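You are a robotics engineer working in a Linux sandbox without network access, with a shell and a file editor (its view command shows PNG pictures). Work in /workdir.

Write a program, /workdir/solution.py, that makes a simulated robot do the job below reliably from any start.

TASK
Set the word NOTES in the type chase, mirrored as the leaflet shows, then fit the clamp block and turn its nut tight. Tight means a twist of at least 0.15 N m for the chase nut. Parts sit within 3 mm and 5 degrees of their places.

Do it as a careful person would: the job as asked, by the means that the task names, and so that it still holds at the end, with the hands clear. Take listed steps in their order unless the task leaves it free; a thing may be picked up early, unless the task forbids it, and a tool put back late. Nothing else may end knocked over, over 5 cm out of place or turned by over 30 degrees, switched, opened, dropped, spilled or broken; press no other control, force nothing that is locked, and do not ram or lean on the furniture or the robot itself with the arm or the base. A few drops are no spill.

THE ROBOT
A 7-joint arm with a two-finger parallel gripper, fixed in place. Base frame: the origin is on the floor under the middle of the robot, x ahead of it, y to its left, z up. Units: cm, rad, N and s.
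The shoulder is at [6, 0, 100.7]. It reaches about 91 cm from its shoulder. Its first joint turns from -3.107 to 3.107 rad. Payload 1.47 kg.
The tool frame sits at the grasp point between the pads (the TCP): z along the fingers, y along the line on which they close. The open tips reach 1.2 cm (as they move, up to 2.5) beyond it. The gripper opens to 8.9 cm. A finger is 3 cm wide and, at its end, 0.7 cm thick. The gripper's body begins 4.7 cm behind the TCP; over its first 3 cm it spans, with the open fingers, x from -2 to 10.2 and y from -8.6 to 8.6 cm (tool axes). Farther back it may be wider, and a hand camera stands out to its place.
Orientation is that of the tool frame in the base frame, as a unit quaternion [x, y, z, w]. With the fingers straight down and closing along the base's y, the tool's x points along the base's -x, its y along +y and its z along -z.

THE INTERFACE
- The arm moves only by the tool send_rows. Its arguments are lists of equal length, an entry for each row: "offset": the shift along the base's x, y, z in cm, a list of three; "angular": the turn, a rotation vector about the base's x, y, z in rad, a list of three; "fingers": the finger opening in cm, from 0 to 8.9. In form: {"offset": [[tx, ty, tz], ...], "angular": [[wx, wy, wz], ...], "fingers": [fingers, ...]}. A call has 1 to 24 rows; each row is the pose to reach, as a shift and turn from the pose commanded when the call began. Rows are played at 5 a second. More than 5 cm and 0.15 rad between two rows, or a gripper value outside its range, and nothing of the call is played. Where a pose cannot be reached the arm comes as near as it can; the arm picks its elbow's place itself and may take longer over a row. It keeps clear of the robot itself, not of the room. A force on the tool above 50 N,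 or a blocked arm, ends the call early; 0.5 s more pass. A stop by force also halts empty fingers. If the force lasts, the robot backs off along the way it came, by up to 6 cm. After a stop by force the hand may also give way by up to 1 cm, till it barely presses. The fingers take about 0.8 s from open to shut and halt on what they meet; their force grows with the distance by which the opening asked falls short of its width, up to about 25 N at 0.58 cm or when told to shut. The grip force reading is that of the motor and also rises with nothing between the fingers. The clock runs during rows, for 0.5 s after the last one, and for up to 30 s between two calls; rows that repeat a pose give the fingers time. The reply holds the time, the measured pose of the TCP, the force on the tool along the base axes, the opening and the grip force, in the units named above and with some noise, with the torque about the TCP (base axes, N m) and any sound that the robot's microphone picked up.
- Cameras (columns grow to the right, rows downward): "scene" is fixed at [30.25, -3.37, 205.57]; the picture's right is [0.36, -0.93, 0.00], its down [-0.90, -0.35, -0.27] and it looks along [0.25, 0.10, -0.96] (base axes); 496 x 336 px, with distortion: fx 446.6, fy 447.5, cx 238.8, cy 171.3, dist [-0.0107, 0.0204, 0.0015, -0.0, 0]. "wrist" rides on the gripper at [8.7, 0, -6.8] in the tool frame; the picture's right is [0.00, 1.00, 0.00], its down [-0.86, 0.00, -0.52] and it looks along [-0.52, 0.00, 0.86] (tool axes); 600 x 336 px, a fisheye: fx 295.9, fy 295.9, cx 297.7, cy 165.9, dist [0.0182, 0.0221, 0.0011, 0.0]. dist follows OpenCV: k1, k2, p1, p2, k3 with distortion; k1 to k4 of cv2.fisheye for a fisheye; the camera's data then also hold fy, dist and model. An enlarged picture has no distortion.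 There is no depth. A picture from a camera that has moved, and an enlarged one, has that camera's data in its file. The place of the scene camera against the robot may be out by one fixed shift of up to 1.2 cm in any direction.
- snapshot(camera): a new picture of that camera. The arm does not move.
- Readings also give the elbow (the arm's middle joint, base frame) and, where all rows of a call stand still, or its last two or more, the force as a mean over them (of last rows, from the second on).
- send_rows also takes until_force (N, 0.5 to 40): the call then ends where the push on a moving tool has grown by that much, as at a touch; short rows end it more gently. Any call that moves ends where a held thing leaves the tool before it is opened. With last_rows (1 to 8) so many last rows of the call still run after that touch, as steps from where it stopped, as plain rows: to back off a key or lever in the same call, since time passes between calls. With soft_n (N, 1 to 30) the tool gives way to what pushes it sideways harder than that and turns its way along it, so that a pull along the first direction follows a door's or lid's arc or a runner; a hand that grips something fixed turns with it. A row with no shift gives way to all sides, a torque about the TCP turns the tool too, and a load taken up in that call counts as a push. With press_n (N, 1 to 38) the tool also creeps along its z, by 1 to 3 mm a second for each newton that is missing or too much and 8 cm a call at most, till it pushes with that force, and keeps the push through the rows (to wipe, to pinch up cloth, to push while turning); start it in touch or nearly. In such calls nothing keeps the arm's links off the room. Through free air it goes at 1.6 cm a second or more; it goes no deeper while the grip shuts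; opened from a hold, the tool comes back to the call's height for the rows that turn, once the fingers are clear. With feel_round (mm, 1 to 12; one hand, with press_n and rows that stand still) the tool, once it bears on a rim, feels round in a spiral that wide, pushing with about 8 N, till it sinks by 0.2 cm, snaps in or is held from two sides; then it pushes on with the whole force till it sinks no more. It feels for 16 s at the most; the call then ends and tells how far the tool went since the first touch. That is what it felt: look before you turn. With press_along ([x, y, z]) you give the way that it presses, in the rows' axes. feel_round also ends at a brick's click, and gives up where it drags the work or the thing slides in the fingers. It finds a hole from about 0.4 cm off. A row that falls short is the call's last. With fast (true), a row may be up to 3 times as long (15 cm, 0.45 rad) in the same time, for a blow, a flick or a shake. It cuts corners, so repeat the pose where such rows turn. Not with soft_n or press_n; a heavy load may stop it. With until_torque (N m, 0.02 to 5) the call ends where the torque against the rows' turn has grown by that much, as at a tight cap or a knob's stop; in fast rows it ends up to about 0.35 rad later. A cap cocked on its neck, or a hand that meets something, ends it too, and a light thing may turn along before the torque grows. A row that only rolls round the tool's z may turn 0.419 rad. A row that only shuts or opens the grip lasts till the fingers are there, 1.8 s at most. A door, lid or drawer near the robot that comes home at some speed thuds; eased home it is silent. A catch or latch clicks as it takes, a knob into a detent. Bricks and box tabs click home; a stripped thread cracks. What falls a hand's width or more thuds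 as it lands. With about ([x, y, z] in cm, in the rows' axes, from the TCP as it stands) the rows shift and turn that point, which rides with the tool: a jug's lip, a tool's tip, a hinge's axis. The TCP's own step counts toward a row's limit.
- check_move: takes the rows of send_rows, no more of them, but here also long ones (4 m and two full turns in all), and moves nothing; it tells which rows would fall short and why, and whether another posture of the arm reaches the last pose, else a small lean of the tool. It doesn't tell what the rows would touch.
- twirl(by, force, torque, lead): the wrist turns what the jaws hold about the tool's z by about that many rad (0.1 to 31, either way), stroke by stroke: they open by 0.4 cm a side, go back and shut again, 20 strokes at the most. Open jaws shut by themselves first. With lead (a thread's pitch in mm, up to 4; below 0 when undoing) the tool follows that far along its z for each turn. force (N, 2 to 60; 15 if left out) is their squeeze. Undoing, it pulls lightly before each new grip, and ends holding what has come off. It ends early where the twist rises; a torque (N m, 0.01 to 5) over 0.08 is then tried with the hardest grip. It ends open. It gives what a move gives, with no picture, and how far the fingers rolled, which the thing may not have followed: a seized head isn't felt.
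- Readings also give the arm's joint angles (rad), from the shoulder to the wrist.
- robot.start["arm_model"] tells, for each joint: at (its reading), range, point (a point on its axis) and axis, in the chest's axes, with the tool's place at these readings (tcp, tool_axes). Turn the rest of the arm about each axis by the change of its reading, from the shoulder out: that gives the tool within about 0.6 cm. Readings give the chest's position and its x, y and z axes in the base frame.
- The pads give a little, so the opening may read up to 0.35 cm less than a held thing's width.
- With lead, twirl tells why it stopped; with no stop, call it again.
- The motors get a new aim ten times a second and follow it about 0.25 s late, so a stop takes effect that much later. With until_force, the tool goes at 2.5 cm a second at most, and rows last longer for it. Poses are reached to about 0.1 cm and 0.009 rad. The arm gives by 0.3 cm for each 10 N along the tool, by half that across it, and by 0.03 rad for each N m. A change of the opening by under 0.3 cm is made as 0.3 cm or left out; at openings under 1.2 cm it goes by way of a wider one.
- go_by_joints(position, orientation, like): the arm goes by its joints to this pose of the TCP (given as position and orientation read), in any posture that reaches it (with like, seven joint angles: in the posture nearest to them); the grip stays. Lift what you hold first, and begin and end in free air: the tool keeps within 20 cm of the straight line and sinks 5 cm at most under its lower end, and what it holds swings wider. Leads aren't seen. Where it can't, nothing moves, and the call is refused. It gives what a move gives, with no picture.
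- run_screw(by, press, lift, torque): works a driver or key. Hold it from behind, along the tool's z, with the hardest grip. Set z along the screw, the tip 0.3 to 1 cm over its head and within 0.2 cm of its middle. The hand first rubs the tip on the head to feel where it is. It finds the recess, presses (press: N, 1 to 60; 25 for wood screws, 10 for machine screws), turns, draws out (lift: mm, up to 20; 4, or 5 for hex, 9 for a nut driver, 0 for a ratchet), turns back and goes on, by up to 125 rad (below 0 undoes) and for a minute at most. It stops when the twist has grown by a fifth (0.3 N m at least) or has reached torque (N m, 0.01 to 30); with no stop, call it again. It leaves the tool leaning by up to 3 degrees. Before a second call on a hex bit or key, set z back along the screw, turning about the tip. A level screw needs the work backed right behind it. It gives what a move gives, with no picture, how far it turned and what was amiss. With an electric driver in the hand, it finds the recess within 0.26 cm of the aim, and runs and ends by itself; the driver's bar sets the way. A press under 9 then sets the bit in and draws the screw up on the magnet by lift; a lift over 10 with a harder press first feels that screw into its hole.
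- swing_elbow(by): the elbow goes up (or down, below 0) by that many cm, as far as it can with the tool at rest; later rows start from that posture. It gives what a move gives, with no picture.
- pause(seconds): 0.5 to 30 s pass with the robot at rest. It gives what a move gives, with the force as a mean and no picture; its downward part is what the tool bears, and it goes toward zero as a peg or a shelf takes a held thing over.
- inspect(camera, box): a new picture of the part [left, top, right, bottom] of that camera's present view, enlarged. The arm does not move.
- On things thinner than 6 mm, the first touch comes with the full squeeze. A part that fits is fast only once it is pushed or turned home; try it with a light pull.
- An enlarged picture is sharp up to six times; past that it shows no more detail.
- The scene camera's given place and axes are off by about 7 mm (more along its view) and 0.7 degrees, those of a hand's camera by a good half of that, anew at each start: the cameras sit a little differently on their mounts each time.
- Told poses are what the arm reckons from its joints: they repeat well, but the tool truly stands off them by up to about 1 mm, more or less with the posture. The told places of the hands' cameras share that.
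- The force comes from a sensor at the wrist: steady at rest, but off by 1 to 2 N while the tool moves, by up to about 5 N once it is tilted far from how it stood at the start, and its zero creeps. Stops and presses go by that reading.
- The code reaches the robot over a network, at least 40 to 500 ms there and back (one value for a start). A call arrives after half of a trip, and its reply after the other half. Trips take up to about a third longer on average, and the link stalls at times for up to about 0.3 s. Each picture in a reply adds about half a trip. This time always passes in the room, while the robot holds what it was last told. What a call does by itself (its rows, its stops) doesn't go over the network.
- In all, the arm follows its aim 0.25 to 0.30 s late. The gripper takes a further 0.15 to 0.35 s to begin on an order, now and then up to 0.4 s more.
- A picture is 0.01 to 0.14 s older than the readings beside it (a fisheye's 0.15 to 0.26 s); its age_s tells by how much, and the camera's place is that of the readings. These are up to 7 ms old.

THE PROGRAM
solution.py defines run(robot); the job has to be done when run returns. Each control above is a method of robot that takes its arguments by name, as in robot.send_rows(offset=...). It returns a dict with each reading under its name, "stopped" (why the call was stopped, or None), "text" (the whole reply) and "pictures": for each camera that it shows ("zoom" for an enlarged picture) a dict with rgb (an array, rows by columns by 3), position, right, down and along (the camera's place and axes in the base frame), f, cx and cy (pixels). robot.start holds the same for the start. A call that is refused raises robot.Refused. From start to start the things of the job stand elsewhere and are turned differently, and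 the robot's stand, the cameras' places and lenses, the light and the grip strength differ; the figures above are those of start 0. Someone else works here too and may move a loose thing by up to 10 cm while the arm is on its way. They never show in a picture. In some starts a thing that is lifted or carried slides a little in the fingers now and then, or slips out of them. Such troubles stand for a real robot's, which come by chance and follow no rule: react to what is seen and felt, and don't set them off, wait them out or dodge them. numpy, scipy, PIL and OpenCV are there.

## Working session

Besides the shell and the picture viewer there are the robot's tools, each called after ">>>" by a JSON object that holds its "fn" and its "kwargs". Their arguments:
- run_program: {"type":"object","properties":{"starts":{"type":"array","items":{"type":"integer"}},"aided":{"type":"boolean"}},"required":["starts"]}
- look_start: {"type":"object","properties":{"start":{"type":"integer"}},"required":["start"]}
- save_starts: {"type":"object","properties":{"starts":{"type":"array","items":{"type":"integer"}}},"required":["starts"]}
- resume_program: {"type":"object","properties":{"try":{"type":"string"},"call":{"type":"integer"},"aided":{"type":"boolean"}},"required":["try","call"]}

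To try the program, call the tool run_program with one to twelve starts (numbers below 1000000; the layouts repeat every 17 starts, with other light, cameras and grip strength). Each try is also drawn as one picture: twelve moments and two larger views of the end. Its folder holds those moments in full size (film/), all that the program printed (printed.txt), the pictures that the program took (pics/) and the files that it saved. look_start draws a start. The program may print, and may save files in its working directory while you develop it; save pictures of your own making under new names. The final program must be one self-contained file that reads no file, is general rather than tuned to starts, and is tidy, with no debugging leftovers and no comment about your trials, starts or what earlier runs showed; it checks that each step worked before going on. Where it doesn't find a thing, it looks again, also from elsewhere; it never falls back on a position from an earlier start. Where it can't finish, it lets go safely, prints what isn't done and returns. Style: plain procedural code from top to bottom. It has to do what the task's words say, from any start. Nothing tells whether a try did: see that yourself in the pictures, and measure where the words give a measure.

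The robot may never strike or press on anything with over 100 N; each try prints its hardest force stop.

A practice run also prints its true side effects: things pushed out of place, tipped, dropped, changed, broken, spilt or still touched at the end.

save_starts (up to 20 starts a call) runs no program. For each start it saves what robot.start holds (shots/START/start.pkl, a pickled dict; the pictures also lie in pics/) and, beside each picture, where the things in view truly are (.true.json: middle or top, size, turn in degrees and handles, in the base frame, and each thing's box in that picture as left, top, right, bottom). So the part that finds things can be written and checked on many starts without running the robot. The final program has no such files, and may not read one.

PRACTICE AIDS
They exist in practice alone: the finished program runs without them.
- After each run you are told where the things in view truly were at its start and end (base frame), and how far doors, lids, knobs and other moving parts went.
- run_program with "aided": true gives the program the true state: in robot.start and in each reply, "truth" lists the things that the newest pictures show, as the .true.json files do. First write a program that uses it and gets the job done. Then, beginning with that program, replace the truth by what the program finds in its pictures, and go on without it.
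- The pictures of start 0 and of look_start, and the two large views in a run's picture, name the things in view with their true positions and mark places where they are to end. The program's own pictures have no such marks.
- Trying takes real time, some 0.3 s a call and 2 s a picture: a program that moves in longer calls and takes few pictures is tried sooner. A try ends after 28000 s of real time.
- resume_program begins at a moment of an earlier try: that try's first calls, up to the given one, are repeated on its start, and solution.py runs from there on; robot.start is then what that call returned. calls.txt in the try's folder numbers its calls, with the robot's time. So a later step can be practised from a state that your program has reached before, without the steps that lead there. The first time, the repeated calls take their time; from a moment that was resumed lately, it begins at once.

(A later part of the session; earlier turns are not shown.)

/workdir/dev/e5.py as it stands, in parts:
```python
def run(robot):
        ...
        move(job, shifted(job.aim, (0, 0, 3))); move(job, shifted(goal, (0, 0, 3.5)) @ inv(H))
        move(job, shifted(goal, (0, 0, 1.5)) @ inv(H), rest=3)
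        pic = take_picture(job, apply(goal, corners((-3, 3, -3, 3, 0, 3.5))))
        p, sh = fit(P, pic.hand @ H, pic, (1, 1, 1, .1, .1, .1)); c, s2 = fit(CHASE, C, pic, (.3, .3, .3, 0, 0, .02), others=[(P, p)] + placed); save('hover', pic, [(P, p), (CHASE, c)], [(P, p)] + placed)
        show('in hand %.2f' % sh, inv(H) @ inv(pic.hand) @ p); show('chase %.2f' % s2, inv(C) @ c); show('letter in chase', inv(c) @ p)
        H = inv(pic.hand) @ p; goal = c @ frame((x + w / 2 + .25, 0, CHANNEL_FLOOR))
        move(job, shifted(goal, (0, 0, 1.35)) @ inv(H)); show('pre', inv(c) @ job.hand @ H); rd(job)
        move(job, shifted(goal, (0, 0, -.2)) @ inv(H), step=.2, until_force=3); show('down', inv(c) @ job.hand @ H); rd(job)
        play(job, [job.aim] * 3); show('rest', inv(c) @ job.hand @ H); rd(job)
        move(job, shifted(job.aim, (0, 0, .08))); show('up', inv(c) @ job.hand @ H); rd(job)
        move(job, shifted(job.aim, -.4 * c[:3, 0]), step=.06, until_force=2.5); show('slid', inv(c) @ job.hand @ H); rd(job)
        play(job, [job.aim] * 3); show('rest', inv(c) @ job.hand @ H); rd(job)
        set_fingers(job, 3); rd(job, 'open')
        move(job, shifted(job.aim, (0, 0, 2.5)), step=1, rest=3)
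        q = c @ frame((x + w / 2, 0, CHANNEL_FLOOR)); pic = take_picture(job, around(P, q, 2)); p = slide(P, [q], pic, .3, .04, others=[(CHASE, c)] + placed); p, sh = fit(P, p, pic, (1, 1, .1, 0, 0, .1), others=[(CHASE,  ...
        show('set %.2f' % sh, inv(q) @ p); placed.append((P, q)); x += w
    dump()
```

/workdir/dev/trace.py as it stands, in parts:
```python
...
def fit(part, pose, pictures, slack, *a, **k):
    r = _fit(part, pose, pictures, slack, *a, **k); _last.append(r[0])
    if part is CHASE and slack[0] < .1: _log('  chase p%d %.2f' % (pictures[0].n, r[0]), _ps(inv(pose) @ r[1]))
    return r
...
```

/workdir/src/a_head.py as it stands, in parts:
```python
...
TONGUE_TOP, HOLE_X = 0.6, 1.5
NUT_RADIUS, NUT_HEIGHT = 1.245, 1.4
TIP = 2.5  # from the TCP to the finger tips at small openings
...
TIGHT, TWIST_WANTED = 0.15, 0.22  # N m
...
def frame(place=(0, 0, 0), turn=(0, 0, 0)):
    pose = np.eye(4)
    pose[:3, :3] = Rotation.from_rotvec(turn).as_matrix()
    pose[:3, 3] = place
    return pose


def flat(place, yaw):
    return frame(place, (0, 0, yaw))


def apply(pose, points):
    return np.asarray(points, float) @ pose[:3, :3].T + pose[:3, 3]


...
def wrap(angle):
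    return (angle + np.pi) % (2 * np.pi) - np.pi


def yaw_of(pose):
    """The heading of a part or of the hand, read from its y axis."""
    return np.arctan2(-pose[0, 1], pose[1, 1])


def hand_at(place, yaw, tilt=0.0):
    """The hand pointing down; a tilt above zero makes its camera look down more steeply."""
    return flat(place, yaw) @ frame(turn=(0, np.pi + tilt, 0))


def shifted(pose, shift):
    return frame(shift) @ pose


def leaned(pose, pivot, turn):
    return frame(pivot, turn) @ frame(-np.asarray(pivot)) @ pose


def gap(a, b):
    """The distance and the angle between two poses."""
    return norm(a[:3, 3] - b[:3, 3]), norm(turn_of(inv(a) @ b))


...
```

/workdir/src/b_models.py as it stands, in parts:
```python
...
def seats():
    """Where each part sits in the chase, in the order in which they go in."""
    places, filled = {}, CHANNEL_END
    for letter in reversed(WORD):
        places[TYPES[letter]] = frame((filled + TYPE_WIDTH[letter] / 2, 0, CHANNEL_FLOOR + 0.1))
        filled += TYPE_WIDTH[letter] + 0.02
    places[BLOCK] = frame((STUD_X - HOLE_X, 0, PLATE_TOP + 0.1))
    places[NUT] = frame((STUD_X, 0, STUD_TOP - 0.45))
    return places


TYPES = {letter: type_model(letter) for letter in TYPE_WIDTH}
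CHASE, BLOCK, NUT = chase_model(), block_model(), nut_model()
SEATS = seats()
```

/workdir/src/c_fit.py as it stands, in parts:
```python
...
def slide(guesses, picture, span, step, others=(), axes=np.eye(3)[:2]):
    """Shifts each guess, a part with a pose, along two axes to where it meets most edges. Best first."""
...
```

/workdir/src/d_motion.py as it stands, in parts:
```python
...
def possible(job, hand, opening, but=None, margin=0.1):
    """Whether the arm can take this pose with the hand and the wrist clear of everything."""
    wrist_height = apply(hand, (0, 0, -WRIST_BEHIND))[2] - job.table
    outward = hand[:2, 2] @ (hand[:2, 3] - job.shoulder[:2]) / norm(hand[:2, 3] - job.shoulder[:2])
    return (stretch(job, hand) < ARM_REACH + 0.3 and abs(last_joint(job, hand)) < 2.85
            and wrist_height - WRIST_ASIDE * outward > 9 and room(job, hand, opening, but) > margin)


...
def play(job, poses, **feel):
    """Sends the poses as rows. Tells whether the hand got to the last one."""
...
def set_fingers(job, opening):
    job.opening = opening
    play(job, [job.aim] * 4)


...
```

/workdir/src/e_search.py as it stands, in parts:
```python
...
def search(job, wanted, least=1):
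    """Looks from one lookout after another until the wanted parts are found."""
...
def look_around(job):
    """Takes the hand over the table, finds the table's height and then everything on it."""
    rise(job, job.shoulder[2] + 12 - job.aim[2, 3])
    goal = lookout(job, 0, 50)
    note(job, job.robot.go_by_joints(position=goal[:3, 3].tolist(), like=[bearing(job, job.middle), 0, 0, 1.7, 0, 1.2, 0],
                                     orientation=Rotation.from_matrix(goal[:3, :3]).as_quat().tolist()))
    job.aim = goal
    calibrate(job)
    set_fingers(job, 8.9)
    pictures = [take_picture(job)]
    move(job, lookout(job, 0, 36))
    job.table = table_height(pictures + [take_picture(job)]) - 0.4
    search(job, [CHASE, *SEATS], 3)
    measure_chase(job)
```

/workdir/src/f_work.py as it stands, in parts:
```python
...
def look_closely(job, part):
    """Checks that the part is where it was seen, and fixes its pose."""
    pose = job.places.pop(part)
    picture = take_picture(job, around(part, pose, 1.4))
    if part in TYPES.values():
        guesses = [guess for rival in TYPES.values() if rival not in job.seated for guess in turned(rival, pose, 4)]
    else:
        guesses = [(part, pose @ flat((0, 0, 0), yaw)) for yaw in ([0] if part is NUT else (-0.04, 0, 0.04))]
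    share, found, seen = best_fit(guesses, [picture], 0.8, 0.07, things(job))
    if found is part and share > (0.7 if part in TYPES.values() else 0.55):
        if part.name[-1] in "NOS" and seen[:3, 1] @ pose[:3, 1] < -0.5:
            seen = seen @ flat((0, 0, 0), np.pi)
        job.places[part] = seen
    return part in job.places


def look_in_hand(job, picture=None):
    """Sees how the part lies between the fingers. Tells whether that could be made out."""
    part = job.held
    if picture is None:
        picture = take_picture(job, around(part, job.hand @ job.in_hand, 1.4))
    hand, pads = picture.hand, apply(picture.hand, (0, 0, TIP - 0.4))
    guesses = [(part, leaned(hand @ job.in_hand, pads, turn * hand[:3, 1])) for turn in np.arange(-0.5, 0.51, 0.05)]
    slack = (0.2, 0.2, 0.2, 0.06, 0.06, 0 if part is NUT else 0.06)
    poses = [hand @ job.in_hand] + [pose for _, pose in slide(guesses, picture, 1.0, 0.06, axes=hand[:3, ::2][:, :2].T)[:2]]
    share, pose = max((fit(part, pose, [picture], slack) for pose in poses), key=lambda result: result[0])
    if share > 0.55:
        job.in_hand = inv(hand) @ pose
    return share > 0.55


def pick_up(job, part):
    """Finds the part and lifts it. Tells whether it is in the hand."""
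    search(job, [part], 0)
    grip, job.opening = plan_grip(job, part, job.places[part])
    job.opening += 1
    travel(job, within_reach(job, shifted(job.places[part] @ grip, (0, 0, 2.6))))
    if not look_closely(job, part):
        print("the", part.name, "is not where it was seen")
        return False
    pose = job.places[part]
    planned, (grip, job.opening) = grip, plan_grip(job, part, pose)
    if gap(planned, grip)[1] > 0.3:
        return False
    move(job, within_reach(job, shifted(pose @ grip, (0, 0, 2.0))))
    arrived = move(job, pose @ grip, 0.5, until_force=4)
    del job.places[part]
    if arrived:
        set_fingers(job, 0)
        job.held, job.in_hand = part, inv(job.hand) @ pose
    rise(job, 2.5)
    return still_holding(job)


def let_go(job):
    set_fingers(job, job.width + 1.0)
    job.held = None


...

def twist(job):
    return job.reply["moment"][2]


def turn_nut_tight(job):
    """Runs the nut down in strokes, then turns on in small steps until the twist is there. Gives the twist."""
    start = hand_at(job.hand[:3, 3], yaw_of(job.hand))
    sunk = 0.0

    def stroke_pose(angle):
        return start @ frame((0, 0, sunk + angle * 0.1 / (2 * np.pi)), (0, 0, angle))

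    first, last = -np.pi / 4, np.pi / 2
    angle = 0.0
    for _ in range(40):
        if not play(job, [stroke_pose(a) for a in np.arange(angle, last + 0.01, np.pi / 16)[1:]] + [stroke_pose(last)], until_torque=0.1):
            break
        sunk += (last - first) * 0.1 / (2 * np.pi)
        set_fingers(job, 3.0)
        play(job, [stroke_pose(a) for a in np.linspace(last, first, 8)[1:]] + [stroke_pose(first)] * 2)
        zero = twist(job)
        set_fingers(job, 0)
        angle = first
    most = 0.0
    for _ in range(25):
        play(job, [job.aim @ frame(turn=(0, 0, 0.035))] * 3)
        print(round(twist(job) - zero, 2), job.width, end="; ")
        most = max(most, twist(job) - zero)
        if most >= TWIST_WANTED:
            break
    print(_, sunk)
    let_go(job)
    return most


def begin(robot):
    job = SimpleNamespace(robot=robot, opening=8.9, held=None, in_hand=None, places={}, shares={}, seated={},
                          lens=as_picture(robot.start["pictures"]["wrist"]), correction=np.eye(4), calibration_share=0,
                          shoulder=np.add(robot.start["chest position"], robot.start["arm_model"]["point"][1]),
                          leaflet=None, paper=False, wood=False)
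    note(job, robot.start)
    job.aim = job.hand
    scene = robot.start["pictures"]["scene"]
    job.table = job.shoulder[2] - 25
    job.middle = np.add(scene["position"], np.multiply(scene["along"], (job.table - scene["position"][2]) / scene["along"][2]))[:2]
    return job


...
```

```bash
cd /workdir && python3 - <<'E'
p='src/f_work.py'; s=open(p).read()
s=s.replace('''        if part.name[-1] in "NOS" and seen[:3, 1] @ pose[:3, 1] < -0.5:
            seen = seen @ flat((0, 0, 0), np.pi)
        job.places[part] = seen
''','''        level = min((job.table, job.table + TRAY_FLOOR), key=lambda z: abs(z - seen[2, 3]))
        if abs(level - seen[2, 3]) < 0.25:
            ray = picture.eye[:3, 3] - apply(seen, part.points).mean(0)
            seen = shifted(seen, ray * (level - seen[2, 3]) / ray[2])
        if part in TWO_WAY_TYPES and seen[:3, 1] @ job.letters_up < 0:
            seen = seen @ flat((0, 0, 0), np.pi)
        job.places[part] = seen
''')
a=s.index('    hand, pads = picture.hand'); b=s.index('def pick_up')
s=s[:a]+'''    hand, expected = picture.hand, picture.hand @ job.in_hand
    spin = 0 if part is NUT else 1
    share, pose = fit(part, expected, [picture], (0.1, 0.1, 0.002, 0.05, 0.001, 0.05 * spin))
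    pads = apply(hand, (0, 0, TIP - 0.4))
    guesses = [(part, leaned(expected, pads, turn * hand[:3, 1])) for turn in np.arange(-0.5, 0.51, 0.05)]
    for _, guess in slide(guesses, picture, 1.0, 0.06, axes=hand[:3, :3].T[::2])[:2]:
        slid_share, slid = fit(part, guess, [picture], (0.2, 0.2, 0.2, 0.06, 0.06, 0.06 * spin))
        if slid_share > share + 0.1 or (slid_share > share and gap(slid, expected)[0] > 0.25):
            share, pose = slid_share, slid
    if share > 0.55:
        job.in_hand = inv(hand) @ pose
    return share > 0.55


'''+s[b:]
a=s.index('def twist(job)'); b=s.index('def begin(')
s=s[:a]+'''def turn_nut_tight(job):
    """Runs the nut down in strokes, then turns on in small steps until the twist is there. Gives the twist."""
    top = hand_at(job.hand[:3, 3], yaw_of(job.hand))
    angle, turns, side = 0.0, 0.0, np.pi / 4

    def at(roll, more=0.0):
        return top @ frame((0, 0, NUT_PITCH * (turns + more / (2 * np.pi))), (0, 0, roll))

    def free_roll(sign):
        rolls = sign * np.arange(0, 1.6, 0.04)
        blocked = [not possible(job, shifted(at(roll), (0, 0, -0.6)), 3.0, NUT, 0.05) for roll in rolls[1:]]
        return rolls[(blocked + [True]).index(True)]

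    def grip_anew():
        back = angle - (angle - first) // side * side
        set_fingers(job, 3.0)
        play(job, [at(roll) for roll in np.linspace(angle, back, 7)[1:]] + [at(back)] * 2)
        at_rest = job.reply["moment"][2]
        set_fingers(job, 0)
        return back, at_rest

    first, last = free_roll(-1), free_roll(1)
    print(first, last)
    while turns < 11:
        angle, _ = grip_anew()
        rolls = np.linspace(angle, last, int((last - angle) / 0.2) + 2)[1:]
        seated = not play(job, [at(roll, roll - angle) for roll in rolls], until_torque=0.1)
        reached = wrap(yaw_of(top) - yaw_of(job.aim))
        angle, turns = reached, turns + (reached - angle) / (2 * np.pi)
        if seated:
            break
    angle, at_rest = grip_anew()
    twist = 0.0
    for roll in np.arange(angle + 0.03, last, 0.03):
        play(job, [at(roll)] * 3)
        print(round(job.reply["moment"][2] - at_rest, 2), job.width, end="; ")
        twist = max(twist, job.reply["moment"][2] - at_rest)
        if twist >= TWIST_WANTED:
            break
    print(turns)
    let_go(job)
    return twist


'''+s[b:]
open(p,'w').write(s)
p='src/a_head.py'; s=open(p).read()
s=s.replace("NUT_RADIUS, NUT_HEIGHT = 1.245, 1.4","NUT_RADIUS, NUT_HEIGHT, NUT_PITCH = 1.245, 1.4, 0.1\nTRAY_FLOOR = 0.5")
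open(p,'w').write(s)
p='src/b_models.py'; s=open(p).read()
s=s.replace("SEATS = seats()","TWO_WAY_TYPES = [TYPES[letter] for letter in \"NOSH\"]\nSEATS = seats()")
s=s.replace("CHANNEL_FLOOR + 0.1))","CHANNEL_FLOOR + 0.15))").replace("PLATE_TOP + 0.1))","PLATE_TOP + 0.2))").replace("STUD_TOP - 0.45","STUD_TOP - 0.4")
open(p,'w').write(s)
p='src/e_search.py'; s=open(p).read()
s=s.replace("    search(job, [CHASE, *SEATS], 3)\n","    search(job, [CHASE, *SEATS], 3)\n    job.letters_up = job.places[TYPES[\"T\"]][:3, 1] + job.places[TYPES[\"E\"]][:3, 1]\n")
open(p,'w').write(s)
p='src/d_motion.py'; s=open(p).read()
s=s.replace("play(job, [job.aim] * 4)","play(job, [job.aim] * 3)")
open(p,'w').write(s)
E
./mk.sh dev/trace.py
```

```text
(no output)
```

>>> {"fn": "run_program", "kwargs": {"starts": [21,28,20,17,25,29]}}

```text
start 21: the program ran to its end; ended at 769 s after 370 calls; force stops 0; side effects: none; picture: runs/016_start21/film.png
truly, at the start (base frame, cm): letter s type middle [76.5, 10.1, 75.7], turned -74.0 degrees; letter e type middle [66.7, 20.3, 75.7], turned -74.0 degrees; letter t type middle [73.7, 19.7, 75.7], turned -74.0 degrees; letter o type middle [69.5, 10.7, 75.7], turned -74.0 degrees; letter n type middle [70.8, 5.9, 75.7], turned -74.0 degrees; clamp block middle [56.0, 3.5, 75.5], turned -122.0 degrees; chase nut middle [58.0, -13.3, 74.7], turned 170.0 degrees; type chase middle [70.8, -12.0, 75.8], turned -90.0 degrees; leaflet middle [87.5, -22.7, 87.3], turned -92.0 degrees
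truly, at the end (base frame, cm): letter s type middle [70.8, -5.1, 77.6], turned -90.0 degrees; letter e type middle [70.8, -6.5, 77.6], turned -90.0 degrees; letter t type middle [70.8, -7.9, 77.6], turned -90.0 degrees; letter o type middle [70.8, -9.6, 77.6], turned -90.0 degrees; letter n type middle [70.8, -11.4, 77.6], turned -90.0 degrees; clamp block middle [70.8, -15.5, 76.5], turned -91.0 degrees; chase nut middle [70.8, -16.9, 76.5], turned 156.0 degrees; type chase middle [70.8, -12.0, 75.8], turned -90.0 degrees; leaflet middle [87.5, -22.7, 87.3], turned -92.0 degrees; type tray middle [71.9, 14.0, 74.5], turned -74.0 degrees; letter h type middle [75.1, 14.9, 75.7], turned -74.0 degrees; letter m type middle [68.1, 15.5, 75.7], turned -74.0 degrees
-0.92 0.64
0.1 2.32; 0.13 2.32; 0.19 2.32; 0.1 2.32; 0.19 2.32; 0.21 2.32; 0.24 2.32; 5.9754828772724595
twist 0.24000000000000002

start 28: the program ran to its end; ended at 217 s after 115 calls; force stops 0; side effects: none; picture: runs/016_start28/film.png
truly, at the start (base frame, cm): letter s type middle [35.9, 55.1, 75.7], turned -53.0 degrees; letter e type middle [23.1, 61.1, 75.7], turned -53.0 degrees; letter t type middle [29.9, 63.1, 75.7], turned -53.0 degrees; letter o type middle [29.1, 53.1, 75.7], turned -53.0 degrees; letter n type middle [32.1, 49.1, 75.7], turned -53.0 degrees; clamp block middle [58.4, 21.8, 75.5], turned -146.0 degrees; chase nut middle [79.4, 38.8, 74.7], turned -118.0 degrees; letter m type middle [26.1, 57.1, 75.7], turned -53.0 degrees; type tray middle [30.3, 57.1, 74.5], turned -53.0 degrees; letter h type middle [32.9, 59.1, 75.7], turned -53.0 degrees
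truly, at the end (base frame, cm): letter s type middle [37.9, 33.6, 74.6], turned -29.0 degrees; letter e type middle [23.1, 61.1, 75.7], turned -53.0 degrees; letter t type middle [29.9, 63.1, 75.7], turned -53.0 degrees; letter o type middle [29.1, 53.1, 75.7], turned -53.0 degrees; letter n type middle [32.1, 49.1, 75.7], turned -53.0 degrees; clamp block middle [58.4, 21.8, 75.5], turned -146.0 degrees; chase nut middle [79.4, 38.8, 74.7], turned -118.0 degrees
the type S has slipped out of the fingers
not done: cannot find the type S

start 20: the program ran to its end; ended at 539 s after 263 calls; force stops 0; side effects: none; picture: runs/016_start20/film.png
truly, at the start (base frame, cm): letter s type middle [63.2, 24.8, 75.7], turned -104.0 degrees; letter e type middle [59.9, 38.6, 75.7], turned -104.0 degrees; letter t type middle [65.7, 34.5, 75.7], turned -104.0 degrees; letter o type middle [57.4, 28.9, 75.7], turned -104.0 degrees; letter n type middle [56.2, 24.0, 75.7], turned -104.0 degrees; clamp block middle [64.2, -8.8, 75.5], turned -149.0 degrees; chase nut middle [78.4, 11.7, 74.7], turned 31.0 degrees; letter m type middle [58.7, 33.7, 75.7], turned -104.0 degrees; type tray middle [61.2, 30.5, 74.5], turned -104.0 degrees; letter h type middle [64.4, 29.7, 75.7], turned -104.0 degrees
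truly, at the end (base frame, cm): letter s type middle [70.8, 14.8, 77.6], turned -91.0 degrees; letter e type middle [70.8, 13.5, 77.6], turned -91.0 degrees; letter t type middle [70.8, 12.0, 77.6], turned -91.0 degrees; letter o type middle [70.7, 10.3, 77.6], turned -91.0 degrees; letter n type middle [70.7, 8.6, 77.6], turned -91.0 degrees; clamp block middle [70.6, 4.5, 76.5], turned -90.0 degrees; chase nut middle [70.6, 3.0, 76.5], turned 8.0 degrees; type chase middle [70.7, 8.0, 75.8], turned -91.0 degrees; leaflet middle [95.6, 5.7, 87.3], turned -91.0 degrees; letter h type middle [64.4, 29.7, 75.7], turned -104.0 degrees; type tray middle [61.2, 30.5, 74.5], turned -104.0 degrees; letter m type middle [58.7, 33.7, 75.7], turned -104.0 degrees
-1.32 1.56
0.08 2.31; 0.03 2.31; 0.1 2.31; 0.11 2.31; 0.15 2.31; 0.14 2.31; 0.16 2.31; 0.2 2.31; 0.19 2.31; 0.22 2.31; 5.998094120084748
twist 0.22

start 17: the program ran to its end; ended at 82 s after 39 calls; force stops 0; side effects: none; picture: runs/016_start17/film.png
truly, at the start (base frame, cm): letter s type middle [73.6, 22.7, 75.7], turned -77.0 degrees; letter e type middle [64.5, 33.5, 75.7], turned -77.0 degrees; letter t type middle [71.4, 32.5, 75.7], turned -77.0 degrees; letter o type middle [66.6, 23.7, 75.7], turned -77.0 degrees; letter n type middle [67.7, 18.9, 75.7], turned -77.0 degrees; clamp block middle [75.7, -20.6, 75.5], turned 28.0 degrees; chase nut middle [68.0, -15.9, 74.7], turned 85.0 degrees; letter m type middle [65.5, 28.6, 75.7], turned -77.0 degrees; type tray middle [69.3, 26.9, 74.5], turned -77.0 degrees; letter h type middle [72.5, 27.6, 75.7], turned -77.0 degrees
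truly, at the end (base frame, cm): letter s type middle [69.2, 25.2, 75.7], turned -79.0 degrees; letter e type middle [64.5, 33.5, 75.7], turned -77.0 degrees; letter t type middle [71.4, 32.5, 75.7], turned -77.0 degrees; letter o type middle [66.6, 23.7, 75.7], turned -77.0 degrees; letter n type middle [67.7, 18.9, 75.7], turned -77.0 degrees; clamp block middle [75.7, -20.6, 75.5], turned 28.0 degrees; chase nut middle [68.0, -15.9, 74.7], turned 85.0 degrees; type chase middle [65.8, -2.0, 75.8], turned -90.0 degrees; letter m type middle [65.5, 28.6, 75.7], turned -77.0 degrees; type tray middle [69.3, 26.9, 74.5], turned -77.0 degrees; letter h type middle [72.5, 27.6, 75.7], turned -77.0 degrees
the type S is not where it was seen
not done: no room to take the type S

start 25: the program ran to its end; ended at 532 s after 304 calls; force stops 0; side effects: none; picture: runs/016_start25/film.png
truly, at the start (base frame, cm): letter s type middle [76.1, 12.4, 75.7], turned -96.0 degrees; letter e type middle [70.8, 25.5, 75.7], turned -96.0 degrees; letter t type middle [77.1, 22.4, 75.7], turned -96.0 degrees; letter o type middle [69.8, 15.6, 75.7], turned -96.0 degrees; letter n type middle [69.3, 10.6, 75.7], turned -96.0 degrees; clamp block middle [72.2, -30.9, 75.5], turned -46.0 degrees; chase nut middle [54.2, -14.4, 74.7], turned -84.0 degrees
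truly, at the end (base frame, cm): letter s type middle [70.8, -0.2, 77.6], turned -90.0 degrees; letter e type middle [70.8, -1.5, 77.6], turned -90.0 degrees; letter t type middle [70.8, -3.0, 77.6], turned -90.0 degrees; letter o type middle [70.8, -4.7, 77.6], turned -90.0 degrees; letter n type middle [70.8, -6.4, 77.6], turned -90.0 degrees; clamp block middle [70.8, -10.5, 76.5], turned -90.0 degrees; chase nut middle [70.7, -12.0, 76.5], turned -93.0 degrees; type chase middle [70.7, -7.0, 75.8], turned -90.0 degrees; leaflet middle [96.5, -3.7, 87.3], turned -93.0 degrees; letter h type middle [76.6, 17.4, 75.7], turned -96.0 degrees; type tray middle [73.3, 17.7, 74.5], turned -96.0 degrees; letter m type middle [70.3, 20.5, 75.7], turned -96.0 degrees
-1.08 1.16
0.08 2.31; 0.14 2.31; 0.1 2.31; 0.21 2.31; 0.19 2.31; 0.27 2.31; 6.05125519085255
twist 0.27

start 29: the program ran to its end; ended at 635 s after 352 calls; force stops 0; side effects: none; picture: runs/016_start29/film.png
truly, at the start (base frame, cm): letter s type middle [51.4, 23.6, 75.7], turned -95.0 degrees; letter e type middle [45.9, 36.6, 75.7], turned -95.0 degrees; letter t type middle [52.3, 33.6, 75.7], turned -95.0 degrees; letter o type middle [45.1, 26.7, 75.7], turned -95.0 degrees; letter n type middle [44.6, 21.7, 75.7], turned -95.0 degrees; clamp block middle [51.3, 4.7, 75.5], turned -56.0 degrees; chase nut middle [62.4, -17.5, 74.7], turned 110.0 degrees; letter m type middle [45.5, 31.6, 75.7], turned -95.0 degrees; letter h type middle [51.9, 28.6, 75.7], turned -95.0 degrees; type tray middle [48.6, 28.9, 74.5], turned -95.0 degrees; type chase middle [60.8, 3.0, 75.8], turned -90.0 degrees
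truly, at the end (base frame, cm): letter s type middle [60.8, 9.9, 77.6], turned -90.0 degrees; letter e type middle [60.8, 8.5, 77.6], turned -90.0 degrees; letter t type middle [60.8, 7.1, 77.6], turned -90.0 degrees; letter o type middle [60.7, 5.4, 77.6], turned -90.0 degrees; letter n type middle [60.8, 3.6, 77.6], turned -90.0 degrees; clamp block middle [60.7, -0.5, 76.5], turned -91.0 degrees; chase nut middle [60.7, -2.0, 76.5], turned 102.0 degrees; type chase middle [60.8, 3.0, 75.8], turned -90.0 degrees; leaflet middle [81.4, 8.9, 87.3], turned -74.0 degrees; letter h type middle [52.0, 28.7, 75.7], turned -94.0 degrees; type tray middle [48.7, 28.9, 74.5], turned -94.0 degrees; letter m type middle [45.6, 31.7, 75.7], turned -94.0 degrees
-0.96 0.96
0.08 2.32; 0.18 2.32; 0.16 2.32; 0.19 2.32; 0.19 2.32; 0.22 2.32; 6.008290953069082
twist 0.22
```

```bash
cd /workdir; ls; ls runs | tail -20; wc -l src/*.py dev/trace.py; cat mk.sh
```

```text
dev
mk.sh
mont.py
pics
runs
shots
solution.py
src
start0
013_start4
013_start5
013_start6
013_start7
013_start8
014_start10
014_start11
014_start12
014_start13
014_start14
014_start15
014_start16
014_start9
015_start2
016_start17
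016_start20
016_start21
016_start25
016_start28
016_start29
  106 src/a_head.py
  177 src/b_models.py
  157 src/c_fit.py
  173 src/d_motion.py
  166 src/e_search.py
  287 src/f_work.py
   45 dev/trace.py
 1111 total
#!/bin/bash
# usage: mk.sh extra files...
cd /workdir; cat src/*.py "$@" > solution.py; python3 -c "import ast;ast.parse(open('solution.py').read())"
```

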